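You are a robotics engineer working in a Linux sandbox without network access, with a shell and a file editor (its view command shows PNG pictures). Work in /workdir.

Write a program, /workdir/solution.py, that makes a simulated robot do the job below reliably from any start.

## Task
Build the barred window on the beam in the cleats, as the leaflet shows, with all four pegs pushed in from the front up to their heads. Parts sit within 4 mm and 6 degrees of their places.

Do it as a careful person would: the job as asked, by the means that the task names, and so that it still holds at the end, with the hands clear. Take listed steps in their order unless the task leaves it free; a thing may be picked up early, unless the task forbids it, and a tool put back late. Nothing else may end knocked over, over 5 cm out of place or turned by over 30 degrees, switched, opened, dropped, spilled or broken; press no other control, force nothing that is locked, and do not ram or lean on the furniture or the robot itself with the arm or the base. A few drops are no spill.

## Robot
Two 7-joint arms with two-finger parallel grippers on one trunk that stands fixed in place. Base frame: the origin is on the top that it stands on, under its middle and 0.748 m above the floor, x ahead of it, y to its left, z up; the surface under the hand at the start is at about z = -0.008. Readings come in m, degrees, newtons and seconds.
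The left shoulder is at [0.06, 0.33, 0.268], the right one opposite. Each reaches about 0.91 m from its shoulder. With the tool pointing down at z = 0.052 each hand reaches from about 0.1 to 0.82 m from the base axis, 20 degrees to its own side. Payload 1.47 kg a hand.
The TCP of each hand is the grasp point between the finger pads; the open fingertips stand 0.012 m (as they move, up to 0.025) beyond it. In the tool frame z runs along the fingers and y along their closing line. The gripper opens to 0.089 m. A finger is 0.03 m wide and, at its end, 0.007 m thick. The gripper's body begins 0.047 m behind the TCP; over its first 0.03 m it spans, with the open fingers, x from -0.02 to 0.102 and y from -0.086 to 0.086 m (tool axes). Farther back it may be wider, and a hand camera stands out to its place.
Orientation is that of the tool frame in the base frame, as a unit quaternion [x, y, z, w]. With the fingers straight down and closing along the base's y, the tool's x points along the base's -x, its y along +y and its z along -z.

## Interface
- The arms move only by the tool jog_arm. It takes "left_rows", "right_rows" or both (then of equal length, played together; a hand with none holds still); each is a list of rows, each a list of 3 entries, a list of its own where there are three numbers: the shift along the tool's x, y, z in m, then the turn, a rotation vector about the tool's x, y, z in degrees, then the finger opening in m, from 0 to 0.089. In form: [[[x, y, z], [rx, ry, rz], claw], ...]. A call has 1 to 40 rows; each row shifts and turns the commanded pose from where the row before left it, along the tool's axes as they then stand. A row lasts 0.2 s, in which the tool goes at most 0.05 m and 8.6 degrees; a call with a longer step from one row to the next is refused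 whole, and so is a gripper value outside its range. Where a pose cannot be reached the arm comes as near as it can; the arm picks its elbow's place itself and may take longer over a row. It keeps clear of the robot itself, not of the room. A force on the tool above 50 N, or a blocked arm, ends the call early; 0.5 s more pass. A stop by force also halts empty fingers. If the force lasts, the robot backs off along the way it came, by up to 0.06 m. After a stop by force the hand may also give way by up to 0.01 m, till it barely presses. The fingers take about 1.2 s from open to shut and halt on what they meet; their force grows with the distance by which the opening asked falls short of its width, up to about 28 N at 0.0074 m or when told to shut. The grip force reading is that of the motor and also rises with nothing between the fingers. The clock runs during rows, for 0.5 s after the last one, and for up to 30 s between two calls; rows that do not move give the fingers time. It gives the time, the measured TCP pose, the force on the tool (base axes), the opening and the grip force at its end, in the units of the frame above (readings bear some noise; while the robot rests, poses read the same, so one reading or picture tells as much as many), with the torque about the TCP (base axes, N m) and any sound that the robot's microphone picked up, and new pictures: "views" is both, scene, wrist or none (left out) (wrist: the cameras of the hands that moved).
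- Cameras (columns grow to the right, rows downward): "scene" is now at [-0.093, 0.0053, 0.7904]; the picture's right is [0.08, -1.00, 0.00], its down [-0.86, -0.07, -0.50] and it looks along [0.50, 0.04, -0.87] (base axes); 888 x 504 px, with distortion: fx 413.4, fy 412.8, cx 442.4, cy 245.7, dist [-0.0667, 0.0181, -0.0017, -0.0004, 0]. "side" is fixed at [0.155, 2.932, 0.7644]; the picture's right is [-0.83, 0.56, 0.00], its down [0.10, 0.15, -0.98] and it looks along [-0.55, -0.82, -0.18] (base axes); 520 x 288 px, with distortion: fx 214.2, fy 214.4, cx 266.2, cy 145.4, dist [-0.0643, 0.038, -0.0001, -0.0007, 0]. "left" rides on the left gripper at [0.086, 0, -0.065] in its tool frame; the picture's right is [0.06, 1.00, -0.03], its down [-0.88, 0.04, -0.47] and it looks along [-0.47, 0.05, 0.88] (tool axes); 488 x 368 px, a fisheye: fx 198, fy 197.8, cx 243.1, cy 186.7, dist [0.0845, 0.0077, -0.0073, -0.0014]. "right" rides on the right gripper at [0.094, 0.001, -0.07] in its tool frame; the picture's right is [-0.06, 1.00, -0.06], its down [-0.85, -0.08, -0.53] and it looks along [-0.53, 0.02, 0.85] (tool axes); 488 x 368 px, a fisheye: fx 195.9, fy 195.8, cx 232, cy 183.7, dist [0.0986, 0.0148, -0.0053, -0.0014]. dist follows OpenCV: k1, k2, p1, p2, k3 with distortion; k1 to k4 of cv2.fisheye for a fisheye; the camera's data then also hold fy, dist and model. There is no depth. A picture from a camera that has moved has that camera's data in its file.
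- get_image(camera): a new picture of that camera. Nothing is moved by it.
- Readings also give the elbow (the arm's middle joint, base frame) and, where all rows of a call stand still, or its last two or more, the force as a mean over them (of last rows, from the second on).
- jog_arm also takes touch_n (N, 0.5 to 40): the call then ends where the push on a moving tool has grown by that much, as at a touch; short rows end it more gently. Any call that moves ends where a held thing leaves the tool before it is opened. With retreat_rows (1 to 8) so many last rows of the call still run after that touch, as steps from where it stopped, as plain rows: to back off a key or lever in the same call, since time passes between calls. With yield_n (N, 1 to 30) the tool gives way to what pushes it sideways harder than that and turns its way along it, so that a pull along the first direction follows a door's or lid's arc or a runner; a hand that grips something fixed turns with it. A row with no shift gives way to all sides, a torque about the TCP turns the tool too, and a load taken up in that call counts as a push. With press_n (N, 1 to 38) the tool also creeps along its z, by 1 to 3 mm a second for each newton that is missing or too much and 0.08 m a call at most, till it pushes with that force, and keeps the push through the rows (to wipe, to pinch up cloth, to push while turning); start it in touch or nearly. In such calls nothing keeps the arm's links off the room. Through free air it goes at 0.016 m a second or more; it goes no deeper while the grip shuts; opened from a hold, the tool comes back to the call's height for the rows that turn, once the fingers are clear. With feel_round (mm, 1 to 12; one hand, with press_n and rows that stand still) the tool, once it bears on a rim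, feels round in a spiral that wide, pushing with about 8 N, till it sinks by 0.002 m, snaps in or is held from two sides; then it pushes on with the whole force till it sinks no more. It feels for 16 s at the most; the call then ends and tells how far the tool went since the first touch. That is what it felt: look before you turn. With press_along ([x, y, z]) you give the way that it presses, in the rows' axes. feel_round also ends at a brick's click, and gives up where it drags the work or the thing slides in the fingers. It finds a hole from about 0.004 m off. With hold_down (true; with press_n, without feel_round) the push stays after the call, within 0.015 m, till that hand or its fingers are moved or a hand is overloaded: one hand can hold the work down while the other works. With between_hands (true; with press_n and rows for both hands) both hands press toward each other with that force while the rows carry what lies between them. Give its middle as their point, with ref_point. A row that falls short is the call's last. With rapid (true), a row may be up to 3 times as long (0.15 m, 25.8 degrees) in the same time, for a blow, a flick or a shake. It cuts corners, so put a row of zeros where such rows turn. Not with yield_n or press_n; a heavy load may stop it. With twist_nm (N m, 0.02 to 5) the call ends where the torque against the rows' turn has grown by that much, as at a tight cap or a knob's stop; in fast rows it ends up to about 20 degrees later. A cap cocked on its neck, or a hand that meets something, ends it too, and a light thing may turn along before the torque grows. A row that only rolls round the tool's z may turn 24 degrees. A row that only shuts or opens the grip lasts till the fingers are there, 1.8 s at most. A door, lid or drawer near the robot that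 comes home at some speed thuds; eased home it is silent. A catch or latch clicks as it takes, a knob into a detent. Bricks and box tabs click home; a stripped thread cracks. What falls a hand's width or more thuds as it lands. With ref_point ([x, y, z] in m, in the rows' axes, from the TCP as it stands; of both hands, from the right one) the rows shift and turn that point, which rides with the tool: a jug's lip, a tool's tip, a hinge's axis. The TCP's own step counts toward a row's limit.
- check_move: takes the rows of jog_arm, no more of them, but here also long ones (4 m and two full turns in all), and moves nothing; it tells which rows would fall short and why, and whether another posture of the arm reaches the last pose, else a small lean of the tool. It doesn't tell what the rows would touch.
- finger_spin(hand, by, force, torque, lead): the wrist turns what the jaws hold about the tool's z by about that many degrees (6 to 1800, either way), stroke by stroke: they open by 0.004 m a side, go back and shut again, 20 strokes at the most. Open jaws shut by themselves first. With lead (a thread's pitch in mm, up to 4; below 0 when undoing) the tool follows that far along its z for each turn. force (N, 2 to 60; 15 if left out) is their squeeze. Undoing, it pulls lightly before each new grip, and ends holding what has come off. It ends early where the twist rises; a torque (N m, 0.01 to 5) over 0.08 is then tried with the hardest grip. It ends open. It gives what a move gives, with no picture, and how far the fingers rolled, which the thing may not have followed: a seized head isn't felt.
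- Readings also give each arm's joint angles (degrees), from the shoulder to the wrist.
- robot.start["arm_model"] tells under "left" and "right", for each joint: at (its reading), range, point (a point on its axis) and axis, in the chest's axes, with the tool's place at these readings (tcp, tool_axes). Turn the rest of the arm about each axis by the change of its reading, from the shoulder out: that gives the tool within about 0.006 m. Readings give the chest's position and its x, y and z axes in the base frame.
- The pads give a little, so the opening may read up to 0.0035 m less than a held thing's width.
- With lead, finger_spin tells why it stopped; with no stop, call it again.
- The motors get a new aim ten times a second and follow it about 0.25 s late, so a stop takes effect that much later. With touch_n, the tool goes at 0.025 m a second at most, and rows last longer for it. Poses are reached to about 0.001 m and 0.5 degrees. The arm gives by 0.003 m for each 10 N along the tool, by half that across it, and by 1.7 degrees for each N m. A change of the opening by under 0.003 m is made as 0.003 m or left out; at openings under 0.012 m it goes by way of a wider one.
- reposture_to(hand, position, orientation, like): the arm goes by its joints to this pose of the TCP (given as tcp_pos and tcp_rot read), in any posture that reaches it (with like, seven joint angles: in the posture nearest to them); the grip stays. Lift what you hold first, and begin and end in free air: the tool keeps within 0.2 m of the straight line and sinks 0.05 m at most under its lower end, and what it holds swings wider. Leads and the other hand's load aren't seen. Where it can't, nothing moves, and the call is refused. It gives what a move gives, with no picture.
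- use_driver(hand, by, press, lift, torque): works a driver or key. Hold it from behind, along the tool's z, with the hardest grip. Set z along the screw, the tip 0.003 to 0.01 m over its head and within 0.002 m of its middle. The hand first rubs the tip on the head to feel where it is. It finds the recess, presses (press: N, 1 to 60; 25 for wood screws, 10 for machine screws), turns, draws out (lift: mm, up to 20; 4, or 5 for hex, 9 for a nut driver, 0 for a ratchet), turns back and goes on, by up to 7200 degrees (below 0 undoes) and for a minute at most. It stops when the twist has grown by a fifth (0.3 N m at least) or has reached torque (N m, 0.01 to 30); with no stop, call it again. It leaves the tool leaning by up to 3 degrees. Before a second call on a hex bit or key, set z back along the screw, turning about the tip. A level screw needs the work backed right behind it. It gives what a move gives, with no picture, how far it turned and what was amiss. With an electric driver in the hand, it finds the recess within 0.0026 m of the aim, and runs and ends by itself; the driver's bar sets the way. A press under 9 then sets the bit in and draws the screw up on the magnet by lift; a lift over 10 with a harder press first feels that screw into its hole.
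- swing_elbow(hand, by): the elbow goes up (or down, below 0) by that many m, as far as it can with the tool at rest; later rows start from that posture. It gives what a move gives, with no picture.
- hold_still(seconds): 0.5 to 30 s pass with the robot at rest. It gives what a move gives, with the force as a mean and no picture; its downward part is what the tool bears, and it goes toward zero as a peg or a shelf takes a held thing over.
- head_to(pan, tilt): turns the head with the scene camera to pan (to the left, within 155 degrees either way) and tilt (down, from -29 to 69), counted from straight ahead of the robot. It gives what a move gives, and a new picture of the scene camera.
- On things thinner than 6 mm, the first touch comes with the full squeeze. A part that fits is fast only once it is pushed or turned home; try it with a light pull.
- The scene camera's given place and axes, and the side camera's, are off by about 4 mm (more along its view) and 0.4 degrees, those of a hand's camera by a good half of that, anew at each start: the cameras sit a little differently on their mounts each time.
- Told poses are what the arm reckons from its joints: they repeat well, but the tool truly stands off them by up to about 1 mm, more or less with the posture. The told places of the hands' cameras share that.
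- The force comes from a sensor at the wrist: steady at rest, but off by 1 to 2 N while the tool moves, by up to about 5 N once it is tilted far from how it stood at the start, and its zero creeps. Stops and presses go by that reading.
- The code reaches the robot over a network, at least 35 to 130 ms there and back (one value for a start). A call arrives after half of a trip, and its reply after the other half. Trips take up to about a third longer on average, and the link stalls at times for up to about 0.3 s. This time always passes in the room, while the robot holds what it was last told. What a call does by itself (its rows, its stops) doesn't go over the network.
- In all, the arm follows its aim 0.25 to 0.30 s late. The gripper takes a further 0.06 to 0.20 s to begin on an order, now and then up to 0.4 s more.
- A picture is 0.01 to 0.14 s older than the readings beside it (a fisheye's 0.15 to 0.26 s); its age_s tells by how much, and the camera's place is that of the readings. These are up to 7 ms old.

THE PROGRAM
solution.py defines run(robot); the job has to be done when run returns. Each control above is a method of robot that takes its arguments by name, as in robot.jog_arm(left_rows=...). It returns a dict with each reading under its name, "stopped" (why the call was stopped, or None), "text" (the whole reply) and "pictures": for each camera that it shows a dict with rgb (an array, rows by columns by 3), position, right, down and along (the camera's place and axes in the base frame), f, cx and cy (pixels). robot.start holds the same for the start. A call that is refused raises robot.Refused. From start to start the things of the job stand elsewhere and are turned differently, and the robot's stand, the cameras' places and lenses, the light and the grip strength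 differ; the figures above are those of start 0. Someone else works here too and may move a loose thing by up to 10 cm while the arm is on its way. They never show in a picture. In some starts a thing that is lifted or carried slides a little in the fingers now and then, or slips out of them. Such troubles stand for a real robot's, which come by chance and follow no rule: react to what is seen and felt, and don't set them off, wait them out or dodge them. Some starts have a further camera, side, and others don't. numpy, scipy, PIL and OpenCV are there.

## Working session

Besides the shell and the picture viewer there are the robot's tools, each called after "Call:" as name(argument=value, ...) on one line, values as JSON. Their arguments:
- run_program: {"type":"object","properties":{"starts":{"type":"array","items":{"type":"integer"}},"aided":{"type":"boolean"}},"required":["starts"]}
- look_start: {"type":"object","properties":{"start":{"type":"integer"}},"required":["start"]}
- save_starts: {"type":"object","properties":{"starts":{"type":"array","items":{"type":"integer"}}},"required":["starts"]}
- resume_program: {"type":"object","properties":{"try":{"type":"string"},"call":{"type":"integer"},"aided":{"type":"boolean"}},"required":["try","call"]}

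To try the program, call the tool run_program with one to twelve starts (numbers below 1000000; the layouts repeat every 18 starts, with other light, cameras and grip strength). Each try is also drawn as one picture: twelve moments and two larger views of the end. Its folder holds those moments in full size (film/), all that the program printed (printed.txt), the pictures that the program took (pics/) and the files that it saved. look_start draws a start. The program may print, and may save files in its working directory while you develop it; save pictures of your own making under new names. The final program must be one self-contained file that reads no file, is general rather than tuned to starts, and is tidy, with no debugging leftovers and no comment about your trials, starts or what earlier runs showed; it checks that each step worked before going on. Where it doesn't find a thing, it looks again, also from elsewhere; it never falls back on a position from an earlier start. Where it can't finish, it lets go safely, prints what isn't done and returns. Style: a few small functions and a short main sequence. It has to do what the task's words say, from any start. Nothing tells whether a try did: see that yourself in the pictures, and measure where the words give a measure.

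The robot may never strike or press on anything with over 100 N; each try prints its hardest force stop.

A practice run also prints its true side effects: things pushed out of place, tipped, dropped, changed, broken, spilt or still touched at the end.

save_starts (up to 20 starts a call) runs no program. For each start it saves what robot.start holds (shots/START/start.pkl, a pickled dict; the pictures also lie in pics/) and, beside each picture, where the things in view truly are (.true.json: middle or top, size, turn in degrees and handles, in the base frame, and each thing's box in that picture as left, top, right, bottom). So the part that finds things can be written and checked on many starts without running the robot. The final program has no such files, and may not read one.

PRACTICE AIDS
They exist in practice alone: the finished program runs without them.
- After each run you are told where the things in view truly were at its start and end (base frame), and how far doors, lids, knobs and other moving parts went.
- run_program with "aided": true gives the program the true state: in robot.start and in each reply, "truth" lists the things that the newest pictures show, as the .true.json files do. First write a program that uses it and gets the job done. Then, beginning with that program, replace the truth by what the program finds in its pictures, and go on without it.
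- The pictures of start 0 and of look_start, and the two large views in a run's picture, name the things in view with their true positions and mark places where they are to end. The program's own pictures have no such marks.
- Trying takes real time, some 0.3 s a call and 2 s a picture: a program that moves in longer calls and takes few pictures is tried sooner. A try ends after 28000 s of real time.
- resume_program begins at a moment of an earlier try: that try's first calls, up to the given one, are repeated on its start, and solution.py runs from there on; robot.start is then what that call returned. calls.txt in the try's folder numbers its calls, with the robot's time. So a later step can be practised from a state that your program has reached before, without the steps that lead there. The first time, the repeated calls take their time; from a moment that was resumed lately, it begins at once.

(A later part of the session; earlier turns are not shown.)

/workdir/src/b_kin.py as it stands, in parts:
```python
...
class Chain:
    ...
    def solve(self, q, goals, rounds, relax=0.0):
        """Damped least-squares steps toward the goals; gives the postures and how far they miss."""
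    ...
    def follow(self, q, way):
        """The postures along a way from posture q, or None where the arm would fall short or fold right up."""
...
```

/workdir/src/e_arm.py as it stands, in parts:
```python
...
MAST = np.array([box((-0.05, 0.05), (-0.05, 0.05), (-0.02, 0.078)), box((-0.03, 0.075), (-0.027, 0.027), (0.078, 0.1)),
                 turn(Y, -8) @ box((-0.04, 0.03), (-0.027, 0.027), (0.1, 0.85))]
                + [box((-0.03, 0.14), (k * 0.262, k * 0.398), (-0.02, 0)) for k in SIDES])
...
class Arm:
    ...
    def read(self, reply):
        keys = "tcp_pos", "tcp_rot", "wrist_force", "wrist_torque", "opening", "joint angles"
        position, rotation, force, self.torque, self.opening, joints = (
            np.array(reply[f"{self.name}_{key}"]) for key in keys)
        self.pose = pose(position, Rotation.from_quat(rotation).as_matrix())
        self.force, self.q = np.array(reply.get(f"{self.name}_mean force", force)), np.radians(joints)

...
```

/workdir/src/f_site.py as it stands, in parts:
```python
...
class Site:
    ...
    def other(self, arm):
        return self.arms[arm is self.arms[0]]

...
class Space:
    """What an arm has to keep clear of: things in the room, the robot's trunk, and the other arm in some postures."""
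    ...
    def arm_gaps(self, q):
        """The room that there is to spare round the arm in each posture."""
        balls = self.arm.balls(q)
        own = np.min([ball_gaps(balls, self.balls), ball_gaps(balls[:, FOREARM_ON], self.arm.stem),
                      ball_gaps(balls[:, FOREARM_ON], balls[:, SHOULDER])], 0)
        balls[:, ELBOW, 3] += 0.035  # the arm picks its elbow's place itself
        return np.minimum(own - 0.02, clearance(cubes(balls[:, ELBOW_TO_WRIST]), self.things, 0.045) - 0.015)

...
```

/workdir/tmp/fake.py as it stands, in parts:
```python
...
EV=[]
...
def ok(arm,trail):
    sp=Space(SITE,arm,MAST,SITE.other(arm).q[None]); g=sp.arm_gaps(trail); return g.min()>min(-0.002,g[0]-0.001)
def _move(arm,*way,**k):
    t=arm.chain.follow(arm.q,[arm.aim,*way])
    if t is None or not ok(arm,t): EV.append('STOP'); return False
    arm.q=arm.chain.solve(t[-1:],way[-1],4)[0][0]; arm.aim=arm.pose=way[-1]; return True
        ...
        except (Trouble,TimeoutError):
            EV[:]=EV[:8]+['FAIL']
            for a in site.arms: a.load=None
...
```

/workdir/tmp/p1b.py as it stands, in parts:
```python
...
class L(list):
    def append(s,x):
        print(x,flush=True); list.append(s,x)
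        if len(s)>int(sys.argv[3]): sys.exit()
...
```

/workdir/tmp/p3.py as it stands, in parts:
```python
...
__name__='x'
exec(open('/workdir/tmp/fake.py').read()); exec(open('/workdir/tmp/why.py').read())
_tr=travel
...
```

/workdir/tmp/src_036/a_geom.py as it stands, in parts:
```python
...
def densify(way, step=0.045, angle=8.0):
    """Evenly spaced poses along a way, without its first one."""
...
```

```bash
cd /workdir; pgrep -af fake.py; cat tmp/fa.txt tmp/fb.txt | tail -n +8 | cut -c1-600; diff -r tmp/src_036 src | grep -c '^[<>]'
```

```text
7 n=19: | 2ba L1.6(0,0)stop L0.3(1,0) NR | 4ba L0.2(0,0)x | 5ba L0.3(1,0)x | 7ba L0.4(0,0) NR | 11co R3.2(18,15) | 12co L3.6(46,45) | 15pe L2.7(18,20) STOPx NR | 16pe R6.1(52,52,g1.3)~7 NR NR !the peg can't be brought to its place as it is held R12.1(13,0)stop R7.1(52,52,g1.3)~15 NR~7 NL NR~12 NL | 17pe L2.3(13,12) NL NL NL NL NL NL NL NL | 18pe R3.6(12,0)x NR 387s
8 n=19: | 1po L0.1(0,0)x NR | 15pe L6.9(50,52,g1.3)~13 NR NRx NLxxxx | 17pe L3.7(14,12) | 18pe R3.2(13,12) NR !there is no free way R3.7(1,0)~8 NR !there is no free way R4.0(12,0) NR 124s
11 n=19: | 3ba R0.2(0,0)x | 14to L0.6(0,0) STOP | 15pe L2.2(10,20)~8 NL !there is no free way L3.4(13,12) | 16pe R4.3(39,52,g1.3)~9 NL~8 NLxxx NL~8 NLxxx | 18pe R3.8(10,0) 197s
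12 n=19: | 11co R1.3(2,0)xx | 12co L2.1(19,15) STOP !the arm was stopped on its way L2.4(19,15) STOP !the arm was stopped on its way L2.5(19,15) STOP FAIL | 17pe R2.0(3,0) rxx | 18pe R2.0(6,12)~4  113s
13 n=19: | 4ba L0.2(0,0) NR | 17pe L1.8(2,0)xx 93s
14 n=19: | 0po R1.3(60,30) STOP NR NR | 1po L1.9(0,0)stop !no post can be gripped !no post can be gripped !no post can be gripped FAIL | 15pe R3.9(12,12)xx | 16pe R4.4(13,12)xxxx 193s
15 n=19: | 2ba L1.8(0,0)stop L0.4(1,0) NR | 3ba L0.2(1,0)x | 12co L3.2(16,75) | 15pe R2.8(19,20)~5 NL~7 NLxxx | 16pe R2.8(21,20) NL | 17pe R2.2(12,12) NL NL NL NL NO WATCHER NL NL NL NL NO WATCHER NL | 18pe L2.3(12,12)x 150s
16 n=19: | 12co R2.1(44,45) STOP !the arm was stopped on its way R3.2(15,75) | 15pe L4.3(20,20) NR~9 NR~9 NR~5 | 16pe R4.3(51,52,g1.3)~5 NL~7 NL~7 NL~7 NLx | 17pe L4.5(14,0)~7 FAIL | 18pe R5.2(13,12) NR !there is no free way R5.5(13,12)~5 NR 280s
17 n=19: | 1po L1.7(30,60)x | 15pe L4.9(50,52,g1.3)xxx !ASTRAYxxx NRx | 16pe R3.7(13,12)xxxx | 17pe L4.2(17,12) rx | 18pe R2.6(1,0)~9 NRxx 183s
94
```

```bash
cd /workdir && export OMP_NUM_THREADS=1; sed -i "2s#glob.glob('/workdir/src/\*.py')#glob.glob(os.environ.get('SRC','/workdir/src')+'/*.py')#" dev/lib.py && sed -n 2p dev/lib.py; export SRC=/workdir/tmp/src_036; (timeout 560 python tmp/fake.py 6 12 15 8 > tmp/oa.txt 2>&1 &) ; timeout 560 python tmp/fake.py 14 16 7 > tmp/ob.txt 2>&1; cat tmp/oa.txt tmp/ob.txt | cut -c1-600
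```

```text
exec(compile(''.join(open(f).read() for f in sorted(glob.glob(os.environ.get('SRC','/workdir/src')+'/*.py'))),'SRC','exec'))
6 n=19: | 1po L4.7(0,0,g1.9)stop L1.8(45,45)~3 | 11co L1.4(14,15)~6 | 16pe R3.5(12,12)xxx NL NL | 17pe R3.3(13,0) 121s
12 n=19: | 2ba L2.0(0,0)stop L0.8(0,0)xx | 9co L1.6(17,15)xxx NRx | 10st R2.1(4,0)~6 | 16pe L2.7(22,20)x 97s
15 n=19: | 3ba L0.2(1,0) NR | 8co L1.3(1,0) rx | 12co L3.2(16,75) | 15pe R2.5(19,20)x NL NL NLxx NL NO WATCHER~6 NL~7 NL | 17pe R2.2(12,12) NL NL NL NL NL NL | 18pe L2.3(12,12) NL !there is no free way R2.4(12,12)~5 NR 158s
8 n=19: | 1po L0.1(0,0)xxxx | 12co L1.2(0,0)xx NRxxx NRx | 15pe L6.9(50,52,g1.3)xx STOP !the fingers missed a peg L6.2(52,52,g1.3)~11 NR~9 NR~8 NR~9 NR~6 NR rx NR | 17pe L3.7(14,12)~5 | 18pe R3.1(13,12) NR !there is no free way R3.9(1,0)~7 NR !there is no free way R4.3(12,0) 153s
14 n=19: | 0po R1.3(60,30) STOP NR NR | 1po R1.6(0,0)stop !no post can be gripped !no post can be gripped !no post can be gripped FAIL | 4ba L0.3(0,0) NR | 5ba L0.7(1,0) NR | 6ba L0.2(1,0) NR | 15pe R3.8(12,12) NL~7 NL | 16pe R4.3(1,0)stop R2.6(20,20) NL~3 NR | 17pe R2.8(4,0) NR !there is no free way R3.1(1,0) 213s
16 n=19: | 7ba L0.3(1,0)~10 NR~5 | 15pe L4.3(20,20) NRx | 16pe R4.3(51,52,g1.3)~6 NL~6 NL | 17pe L4.5(14,0)xxx | 18pe R7.3(53,52,g1.9)stop R2.9(20,20) 177s
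```

```bash
cd /workdir && export OMP_NUM_THREADS=1; python - <<'EOF'
s=open('/workdir/tmp/fake.py').read()
s=s.replace("def _move(arm","""def true_follow(ch,q,way):
    t=[q[None]]
    for g in densify(way,0.05,12):
        q,miss=ch.solve(t[-1],g,5)
        if miss[0]>0.002: return None
        t.append(q)
    return np.concatenate(t)
def _move(arm""").replace("arm.chain.follow(arm.q,[arm.aim,*way])","true_follow(arm.chain,arm.q,[arm.aim,*way])")
s=s.replace("sp=Space(SITE,arm,MAST,SITE.other(arm).q[None]); g=sp.arm_gaps(trail)","sp=Space(SITE,arm,MAST,SITE.other(arm).q[None]); sp.things=MAST[:1]; g=sp.arm_gaps(trail)")
s=s.replace("EV[:]=EV[:8]+['FAIL']","EV[:]=[e for e in EV if e not in 'xr'][:14]+['FAIL']")
open('/workdir/tmp/fake.py','w').write(s)
EOF
(timeout 570 python tmp/fake.py 6 12 7 > tmp/fa.txt 2>&1 &) ; timeout 570 python tmp/fake.py 16 1 9 > tmp/fb.txt 2>&1; cat tmp/fa.txt tmp/fb.txt | cut -c1-700
```

```text
6 n=19: | 1po L4.6(0,0,g1.9)stop L1.7(60,30) | 11co L1.4(14,15)xx | 16pe R3.1(20,20) | 17pe R3.3(13,0) 120s
12 n=19: | 7ba L1.4(15,15) NR | 12co L2.1(19,15)~6 | 15pe R2.5(21,20)x | 17pe R2.0(3,0)x 100s
7 n=19: | 4ba L0.2(0,0) NR | 5ba L0.3(1,0) NR | 7ba L0.4(0,0) NR | 11co R3.2(18,15) | 12co L3.6(46,45) | 15pe L2.7(18,20) !ASTRAY | 16pe R6.1(52,52,g1.3)~7 | 17pe L2.3(13,12)x | 18pe L4.5(26,25,g2.2) NR NR NR NR NRx NR !ASTRAY 319s
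16 n=19: | 10st R2.3(1,0) rx | 15pe L4.3(20,20)x | 16pe R4.3(51,52,g1.3)~7 NL~8 NL~8 | 17pe L4.5(14,0)xxx | 18pe R6.3(53,52,g1.9)stop R1.9(0,0) 183s
1 n=19: | 3ba L0.7(0,0)xxx | 15pe R8.6(26,25,g2.2)stop L4.5(52,52,g1.3) STOP !the arm was stopped on its way L5.1(52,52,g1.3)~5 NRxx NR~9 NR | 16pe R4.4(52,52,g1.3) | 17pe L4.0(14,0) | 18pe R2.1(10,12) NL 160s
```

```bash
cd /workdir && dev/build.sh dev/hook.py && wc -l src/*.py solution.py && cat src/a_geom.py src/b_kin.py src/c_shapes.py
```

```text
1999 solution.py
   156 src/a_geom.py
    95 src/b_kin.py
   160 src/c_shapes.py
   253 src/d_vision.py
   158 src/e_arm.py
   277 src/f_site.py
   164 src/g_survey.py
   170 src/h_plan.py
   267 src/i_work.py
   208 src/k_main.py
  1999 solution.py
  3907 total
"""Builds the barred window: posts, bars, collars and straps, top beam, pegs.

Parts are found by matching edge models to the hand cameras' pictures. Poses are 4x4 matrices in the
base frame. The window's frame lies under the middle of the bottom beam: x to the right along it,
y to the back, z up.
"""
from collections import namedtuple
from contextlib import suppress
from functools import cached_property
from itertools import product
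from typing import NamedTuple

import cv2
import numpy as np
from scipy.spatial.transform import Rotation

X, Y, Z = np.eye(3)
CORNERS = np.array(list(product((-1.0, 1.0), repeat=3)))
NO_BOXES, NO_POSTURES = np.zeros((0, 4, 4)), np.zeros((0, 7))
RANDOM = np.random.default_rng(0)


class Trouble(Exception):
    """A step did not work as planned."""


class NoWay(Trouble):
    """No free way or reachable pose was found."""


# ---------------------------------------------------------------- poses and boxes

def best(scored):
    """The item with the highest score, which is its first entry; (0, None) where there is none."""
    return max(scored, key=lambda item: item[0], default=(0, None))


def grid(*values):
    """All combinations of the values, as rows."""
    return np.array(list(product(*values)))


def unit(v):
    return v / (np.sqrt((v * v).sum(-1, keepdims=True)) + 1e-12)


def pose(position=(0, 0, 0), rotation=np.eye(3)):
    position, rotation = np.asarray(position, float), np.asarray(rotation, float)
    out = np.zeros(np.broadcast_shapes(position.shape[:-1], rotation.shape[:-2]) + (4, 4))
    out[..., :3, :3], out[..., :3, 3], out[..., 3, 3] = rotation, position, 1
    return out


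def shift(x=0.0, y=0.0, z=0.0):
    return pose((x, y, z))


def turn(axis, degrees):
    return pose(rotation=Rotation.from_rotvec(np.multiply.outer(np.radians(degrees), axis)).as_matrix())


def twist(v):
    """The pose made of a shift v[:3] and a rotation vector v[3:]."""
    return pose(v[..., :3], Rotation.from_rotvec(v[..., 3:].reshape(-1, 3)).as_matrix().reshape(*v.shape[:-1], 3, 3))


def inverse(T):
    R = np.swapaxes(T[..., :3, :3], -1, -2)
    return pose(-(R @ T[..., :3, 3:])[..., 0], R)


def tidy(T):
    """The same pose without the rounding errors in its rotation."""
    return pose(T[:3, 3], Rotation.from_matrix(T[:3, :3]).as_matrix())


def carry(T, points):
    return points @ np.swapaxes(T[..., :3, :3], -1, -2) + T[..., None, :3, 3]


def rotvec(R):
    return Rotation.from_matrix(R[..., :3, :3]).as_rotvec()


def apart(A, B):
    """Distance in m and angle in degrees between two poses."""
    return np.linalg.norm(A[:3, 3] - B[:3, 3]), np.degrees(np.linalg.norm(rotvec(inverse(A) @ B)))


def lean(axis):
    """Degrees between a direction and straight up."""
    return np.degrees(np.arccos(np.clip(axis[..., 2], -1, 1)))


def densify(way, step=0.045, angle=8.0):
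    """Evenly spaced poses along a way, without its first one."""
    out = []
    for A, B in zip(way, way[1:]):
        distance, degrees = apart(A, B)
        count = int(max(distance / step, degrees / angle)) + 1
        share = np.arange(1, count + 1)[:, None] / count
        out.append(pose(A[:3, 3] + share * (B[:3, 3] - A[:3, 3]),
                        A[:3, :3] @ Rotation.from_rotvec(share * rotvec(inverse(A) @ B)).as_matrix()))
    return np.concatenate(out)


def box(x, y, z):
    """A box with these spans, as the matrix that maps the cube from -1 to 1 onto it."""
    spans = np.array([x, y, z], float)
    return pose(spans.mean(1), np.diag(np.abs(spans[:, 1] - spans[:, 0]) / 2))


def box_parts(boxes):
    half = np.linalg.norm(boxes[..., :3, :3], axis=-2)
    return boxes[..., :3, 3], boxes[..., :3, :3] / half[..., None, :], half


def clearance(groups, fixed, enough=0.03):
    """For each group of boxes, its least gap to the fixed boxes, by separating axes."""
    def gaps(axes):
        return (np.abs(axes @ (cb[j] - ca[i])[..., None]) - np.abs(axes @ Ra[i]) @ ha[i][..., None]
                - np.abs(axes @ Rb[j]) @ hb[j][..., None]).max((1, 2), initial=-1)

    ca, Ra, ha = box_parts(groups.reshape(-1, 4, 4))
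    cb, Rb, hb = box_parts(fixed)
    reach_a, reach_b = (np.abs(Ra) @ ha[..., None])[..., 0], (np.abs(Rb) @ hb[..., None])[..., 0] + enough
    limits = zip(np.hstack([reach_a + ca, reach_a - ca]).T, np.hstack([cb - reach_b, -cb - reach_b]).T.copy())
    i, j = np.nonzero(np.all([high[:, None] > low for high, low in limits], 0))
    near = gaps(Rb[j].transpose(0, 2, 1)) < enough
    i, j, least = i[near], j[near], np.full(len(groups), enough)
    A, B = Ra[i].transpose(0, 2, 1), Rb[j].transpose(0, 2, 1)
    crossed = np.cross(A[:, :, None], B[:, None]).reshape(-1, 9, 3) + 1e-6 * Z
    np.minimum.at(least, i // groups.shape[1], gaps(np.concatenate([A, B, unit(crossed)], 1)))
    return least


def cubes(balls):
    """Boxes that stand for balls, which are rows of centre and radius."""
    return pose(balls[..., :3], 0.9 * balls[..., 3:, None] * np.eye(3))


def ball_gaps(a, b):
    """The least gaps between groups of balls."""
    squares = ((a[..., :3] ** 2).sum(-1)[..., None] + (b[..., :3] ** 2).sum(-1)[..., None, :]
               - 2 * a[..., :3] @ np.swapaxes(b[..., :3], -1, -2))
    return (np.sqrt(np.abs(squares)) - a[..., 3:] - b[..., None, :, 3]).min((-1, -2))


def hidden(eye, points, boxes, slack=0.002):
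    """Which points lie behind one of the boxes, as seen from the eye."""
    to_cube = np.linalg.inv(boxes)[:, :3].astype(np.float32)
    origin, ray = to_cube @ np.float32([*eye, 1])[:, None], to_cube[..., :3] @ np.float32(points - eye).T + 1e-9
    low, high = (-1 - origin) / ray, (1 - origin) / ray
    enter, leave = np.minimum(low, high).max(1), np.maximum(low, high).min(1)
    end = 1 - slack / np.linalg.norm(points - eye, axis=1)
    return ((enter < leave) & (enter > 0) & (enter < end)).any(0)


# ---------------------------------------------------------------- arm kinematics

LINKS = np.array(  # balls along an arm: a joint, offsets from it along the axes of joints 1 to 5, and a radius
    [(1, aside, up, 0, 0, 0, 0.05) for up, aside in [*product((0, 0.06, 0.12), (0, 0.07)), (0.18, 0), (0.24, 0)]]
    + [(3, 0, 0, aside, 0, 0, 0.047) for aside in (0.03, -0.02, -0.07)] + [(5, 0, 0, -0.06, -0.27, 0, 0.048)]
    + [(5, 0, 0, 0, -back, 0, 0.046) for back in (0.24, 0.18, 0.12, 0.06, 0)] + [(5, 0, 0, 0, 0, -0.045, 0.04)])
SHOULDER, ELBOW, FOREARM_ON, ELBOW_TO_WRIST = slice(6), slice(6, 12), slice(13, None), slice(6, len(LINKS))


class Chain:
    """Kinematics of one arm, for many postures at once (angles in radians)."""

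    def __init__(self, model, chest):
        self.rest = np.radians(model["at"])
        self.low, self.high = np.radians(model["range"]).T
        self.low[3] = 0.6  # short of where the elbow is stretched
        self.points = carry(chest, np.array(model["point"]))
        self.axes = unit(np.array(model["axis"])) @ chest[:3, :3].T
        self.tool = chest @ tidy(pose(model["tcp"], np.transpose(model["tool_axes"])))
        self.shoulder = self.points[0]

    def forward(self, q):
        """The tool's poses, and a point on each joint's axis with that axis."""
        T, points, axes = np.tile(np.eye(4), (len(q), 1, 1)), [], []
        for point, axis, angle in zip(self.points, self.axes, (q - self.rest).T):
            points.append(T[:, :3, :3] @ point + T[:, :3, 3])
            axes.append(T[:, :3, :3] @ axis)
            R = Rotation.from_rotvec(angle[:, None] * axis).as_matrix()
            T = T @ pose(point - R @ point, R)
        return T @ self.tool, np.stack(points, 1), np.stack(axes, 1)

    def links(self, q):
        """The tool's poses, and balls along the arm."""
        T, points, axes = self.forward(q)
        centres = points[:, LINKS[:, 0].astype(int)] + self.axes[0, 2] * LINKS[:, 1:6] @ axes[:, 1:6]
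        return T, np.insert(centres, 3, LINKS[:, 6], -1)

    def strain(self, q):
        """How awkward postures are: joints near their ends, the elbow swung out."""
        room = np.minimum(q - self.low, self.high - q)
        return (np.maximum(0, 1 - room / 0.4) ** 2).sum(-1) + 0.5 * q[..., 2] ** 2 + 0.1 * q[..., 4] ** 2

    def solve(self, q, goals, rounds, relax=0.0):
        """Damped least-squares steps toward the goals; gives the postures and how far they miss."""
        low, high = self.low + 0.06, self.high - 0.06
        for left in range(rounds, -1, -1):
            T, points, axes = self.forward(q)
            error = np.hstack([goals[..., :3, 3] - T[:, :3, 3], 0.25 * rotvec(goals @ inverse(T))])
            if not left:
                return q, np.linalg.norm(error, axis=1)
            J = np.concatenate([np.cross(axes, T[:, None, :3, 3] - points), 0.25 * axes], 2).transpose(0, 2, 1)
            wish = np.zeros_like(q)
            if relax and left > 4:
                slope = (self.strain(q[:, None] + 1e-3 * np.eye(7)) - self.strain(q)[:, None]) / 1e-3
                wish = np.clip(-relax * slope, -0.2, 0.2)
            for _ in range(2):
                rest = error[..., None] - J @ wish[..., None]
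                step = wish + (J.transpose(0, 2, 1) @ np.linalg.solve(
                    J @ J.transpose(0, 2, 1) + 1e-4 * np.eye(6), rest))[..., 0]
                J = J * ~(((q <= low) & (step < 0)) | ((q >= high) & (step > 0)))[:, None]
            q = np.clip(q + step / np.maximum(1, np.abs(step).max(1, keepdims=True) / 0.4), low, high)

    def postures(self, goals):
        """For each goal, easy postures with the wrist wound either way, and their strain (inf: no reach).

        Close to the shoulder, the wrist may have to be turned over.
        """
        goals = np.repeat(goals, 2, 0)
        away = goals[:, :3, 3] - 0.25 * goals[:, :3, 2] - self.shoulder
        q, strain, todo = np.zeros((len(goals), 7)), np.full(len(goals), np.inf), np.ones(len(goals), bool)
        for bend in ((-10, 0, 110, 0, 70), (-10, 0, 160, 140, -25), (-10, 0, 160, -140, -25)):
            seeds = np.radians([(0, *bend, wound) for wound in (-100, 100)] * (len(goals) // 2))
            seeds[:, 0] = np.arctan2(away[:, 1], away[:, 0]) * np.sign(self.axes[0, 2])
            q[todo], miss = self.solve(seeds[todo], goals[todo], 26, relax=0.25)
            strain[todo] = np.where(miss < 0.001, self.strain(q[todo]), np.inf)
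            todo = np.isinf(strain) & (np.linalg.norm(away, axis=1) < 0.24)
            if not todo.any():
                break
        return q.reshape(-1, 2, 7), strain.reshape(-1, 2)

    def shifted(self, q, by):
        """The posture near q that shifts the tool by that much."""
        return self.solve(q[None], pose(by) @ self.forward(q[None])[0], 6)[0][0]

    def follow(self, q, way):
        """The postures along a way from posture q, or None where the arm would fall short or fold right up."""
        trail, folded = [q[None]], max(self.high[3] - 0.09, q[3])
        for goal in densify(way, 0.05, 12):
            q, miss = self.solve(trail[-1], goal, 3)
            if miss[0] > 0.002 or q[0, 3] > folded:
                return None
            trail.append(q)
        return np.concatenate(trail)


# ---------------------------------------------------------------- the kit
# An edge sample is a row of: point, tangent, the normals of its two faces, and a radius. With a radius,
# the point lies on the axis of a round thing and stands for that thing's outline.

def samples(points, tangents, face_a, face_b, radius=0.0):
    columns = np.broadcast_arrays(points, tangents, face_a, face_b)
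    return np.column_stack([*columns, np.broadcast_to(radius, len(points))])


def line(a, b, face_a, face_b, radius=0.0):
    a, b = np.array(a, float), np.array(b, float)
    count = int(np.sqrt(np.linalg.norm(b - a)) * 30) + 1
    return samples(a + (np.arange(count)[:, None] + 0.5) / count * (b - a), unit(b - a), face_a, face_b, radius)


def block_edges(solid):
    centre, _, half = box_parts(solid)
    rows = []
    for (u, v, w), i, j in product([(X, Y, Z), (Y, Z, X), (Z, X, Y)], SIDES, SIDES):
        middle = centre + half * (i * v + j * w)
        rows.append(line(middle - half * u, middle + half * u, i * v, j * w))
    return np.vstack(rows)


def rod_edges(a, b, radius):
    return np.vstack([line(a, b, 0 * X, 0 * X, side * radius) for side in SIDES])


def ring_edges(centre, normal, radius, hole=True, count=10):
    angles = (np.arange(count)[:, None] + 0.5) * 2 * np.pi / count
    radial = np.cos(angles) * X + np.sin(angles) * np.cross(normal, X)
    return samples(centre + radius * radial, np.cross(normal, radial), normal, normal if hole else radial)


def oblong_edges(centre, normal, x, y):
    corners = [centre + i * x * X + j * y * Y for i, j in ((1, 1), (-1, 1), (-1, -1), (1, -1))]
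    return np.vstack([line(a, b, normal, normal) for a, b in zip(corners, corners[1:] + corners[:1])])


SIDES = (-1, 1)
BAR_X = 0.043 * (np.arange(6) - 2.5)
POST_X = 0.165


def beam_shape(half, face, back):
    """A beam with its holes in the face at this height."""
    solid, out = box((-half, half), (-0.025, 0.025), (face, back)), np.sign(face - back) * Z
    edges = [block_edges(solid)] + [ring_edges(x * X + face * Z, out, 0.006) for x in BAR_X]
    edges += [oblong_edges(i * POST_X * X + face * Z, out, 0.0127, 0.0087) for i in SIDES]
    edges += [ring_edges(i * POST_X * X + j * 0.025 * Y + face * Z - 0.016 * out, j * Y, 0.0042)
              for i, j in product(SIDES, SIDES)]
    return edges, [solid]


def post_shape():
    solids = [box((-0.018, 0.018), (-0.025, 0.025), (-0.075, 0.075))]
    solids += [box((-0.0125, 0.0125), (-0.0085, 0.0085), (k * 0.075, k * 0.105)) for k in SIDES]
    edges = [block_edges(solids[0])] + [oblong_edges(k * 0.105 * Z, k * Z, 0.0103, 0.0063) for k in SIDES]
    edges += [line((i * 0.0125, j * 0.0085, k * 0.076), (i * 0.0125, j * 0.0085, k * 0.101), i * X, j * Y)
              for i, j, k in product(SIDES, repeat=3)]
    edges += [ring_edges(j * 0.0085 * Y + k * 0.091 * Z, j * Y, 0.0044, count=6) for j, k in product(SIDES, SIDES)]
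    return edges, solids


def bar_shape():
    edges = [rod_edges(0 * Z, k * 0.092 * Z, 0.006) for k in SIDES]
    edges += [ring_edges(k * 0.096 * Z, k * Z, 0.0043, hole=False, count=16) for k in SIDES]
    return edges, [box((-0.006, 0.006), (-0.006, 0.006), (-0.096, 0.096))]


def collar_shape():
    edges = [rod_edges(-0.022 * Z, 0.022 * Z, 0.0097)]
    edges += [ring_edges(k * 0.0218 * Z, k * Z, 0.0096, hole=False, count=14) for k in SIDES]
    edges += [ring_edges(k * 0.0218 * Z, k * Z, 0.0064, count=6) for k in SIDES]
    return edges, [box((-0.01, 0.01), (-0.01, 0.01), (-0.022, 0.022))]


def strap_shape():
    solid = box((-0.128, 0.128), (-0.0125, 0.0125), (-0.003, 0.003))
    return [block_edges(solid)] + [ring_edges(x * X + k * 0.003 * Z, k * Z, 0.0068)
                                   for x, k in product(BAR_X, SIDES)], [solid]


def peg_shape():
    solids = [box(*[(-0.008, 0.008)] * 3), box((-0.004, 0.004), (0.008, 0.056), (-0.004, 0.004))]
    shaft = [rod_edges(a * Y, b * Y, radius) for a, b, radius in (
        (0.009, 0.028, 0.004), (0.028, 0.046, 0.004), (0.0485, 0.0495, 0.0035), (0.0525, 0.0535, 0.0024))]
    return [block_edges(solids[0]), *shaft, ring_edges(0.056 * Y, Y, 0.0015, hole=False)], solids


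SHAPES = {kind: (np.vstack(edges), np.array(solids)) for kind, (edges, solids) in {
    "beam": beam_shape(0.225, 0.04, 0), "top beam": beam_shape(0.205, -0.02, 0.02), "post": post_shape(),
    "bar": bar_shape(), "collar": collar_shape(), "strap": strap_shape(), "peg": peg_shape()}.items()}

UPRIGHT, LYING = np.eye(4), turn(Y, 90)
RESTS = {"post": [UPRIGHT, LYING, LYING @ turn(Z, 90)], "bar": [UPRIGHT, LYING], "collar": [UPRIGHT, LYING, LYING],
         "strap": [UPRIGHT], "top beam": [UPRIGHT], "peg": [turn(Z, 90)]}
TINTS = {  # log of brightness, of red over green and of green over blue, against the bench
    "post": (-0.2, 0.2, 0.15), "top beam": (-0.1, 0.17, 0.15), "bar": (0, -0.14, -0.12), "collar": (-1, -0.1, -0.18),
    "strap": (-0.8, -0.12, -0.2), "peg": (0.4, -0.03, 0.2)}

WALLS = np.array([box((-1.5, 1.5), (0.455, 0.6), (0, 1)), box((0.74, 0.9), (-1, 1), (0, 1))])
FLOORS = np.array([box((-1.5, 1.5), (-1, 1), (-0.1, -0.009)), box((-0.437, 0.437), (-0.126, 0.2), (-0.05, 0))])
FURNITURE = np.array(
    [*FLOORS,                                                                                 # bench and board
     box((-0.415, -0.288), (-0.095, 0.095), (0, 0.04)),                                       # bar rack
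     box((0.287, 0.422), (0.053, 0.113), (0, 0.028)),                                         # post rack
     box((-0.11, 0.11), (-0.077, -0.067), (0, 0.004))]                                        # peg rail
    + [box((i * 0.205, i * 0.238), (-0.039, 0.039), (0, 0.03)) for i in SIDES]                # cleats
    + [box((i * x, i * (x + 0.01)), (0.147, 0.183), (0, 0.014))                               # strap rests
       for i, x in product(SIDES, (0.061, 0.23))]
    + [box((x - 0.004, x + 0.004), (y - 0.004, y + 0.004), (0, 0.014))                        # collar pins
       for x, y in product((0.315, 0.385), (-0.015, -0.08))])


def leaflet(middle, half):
    return shift(middle, 0.24) @ turn(X, -27) @ box((-half, half), (0, 0.2), (0, 0.32))[None]


class Part:
    """A part of the kit, at the kit's scale, where it is believed to be."""

    def __init__(self, kind, at, scale):
        self.kind, self.pose, self.scale = kind, at, scale

    @property
    def centre(self):
        return self.pose[:3, 3]

    @property
    def edges(self):
        return SHAPES[self.kind][0] * np.r_[[self.scale] * 3, [1] * 9, self.scale]

    @property
    def solids(self):
        return np.diag([self.scale] * 3 + [1]) @ SHAPES[self.kind][1]

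    @property
    def corners(self):
        return carry(self.solids, CORNERS).reshape(-1, 3)

    def spine(self, count):
        """Points along the middle of the part."""
        spans = np.ptp(self.corners, axis=0)
        return np.linspace(self.corners.min(0), self.corners.max(0), 2 * count + 1)[1::2] * (spans == spans.max())

    def moved(self, to):
        return Part(self.kind, to, self.scale)

    def boxes(self):
        return self.pose @ self.solids

    def cores(self):
        """Boxes just inside the part, which hide what lies behind it."""
        slim = 0.65 if self.kind in ("bar", "collar", "peg") else 0.9
        half = box_parts(self.solids)[2]
        return self.boxes() * np.pad(np.where(half > 0.02, 1 - 0.001 / half, slim), ((0, 0), (0, 1)),
                                     constant_values=1)[:, None]
```

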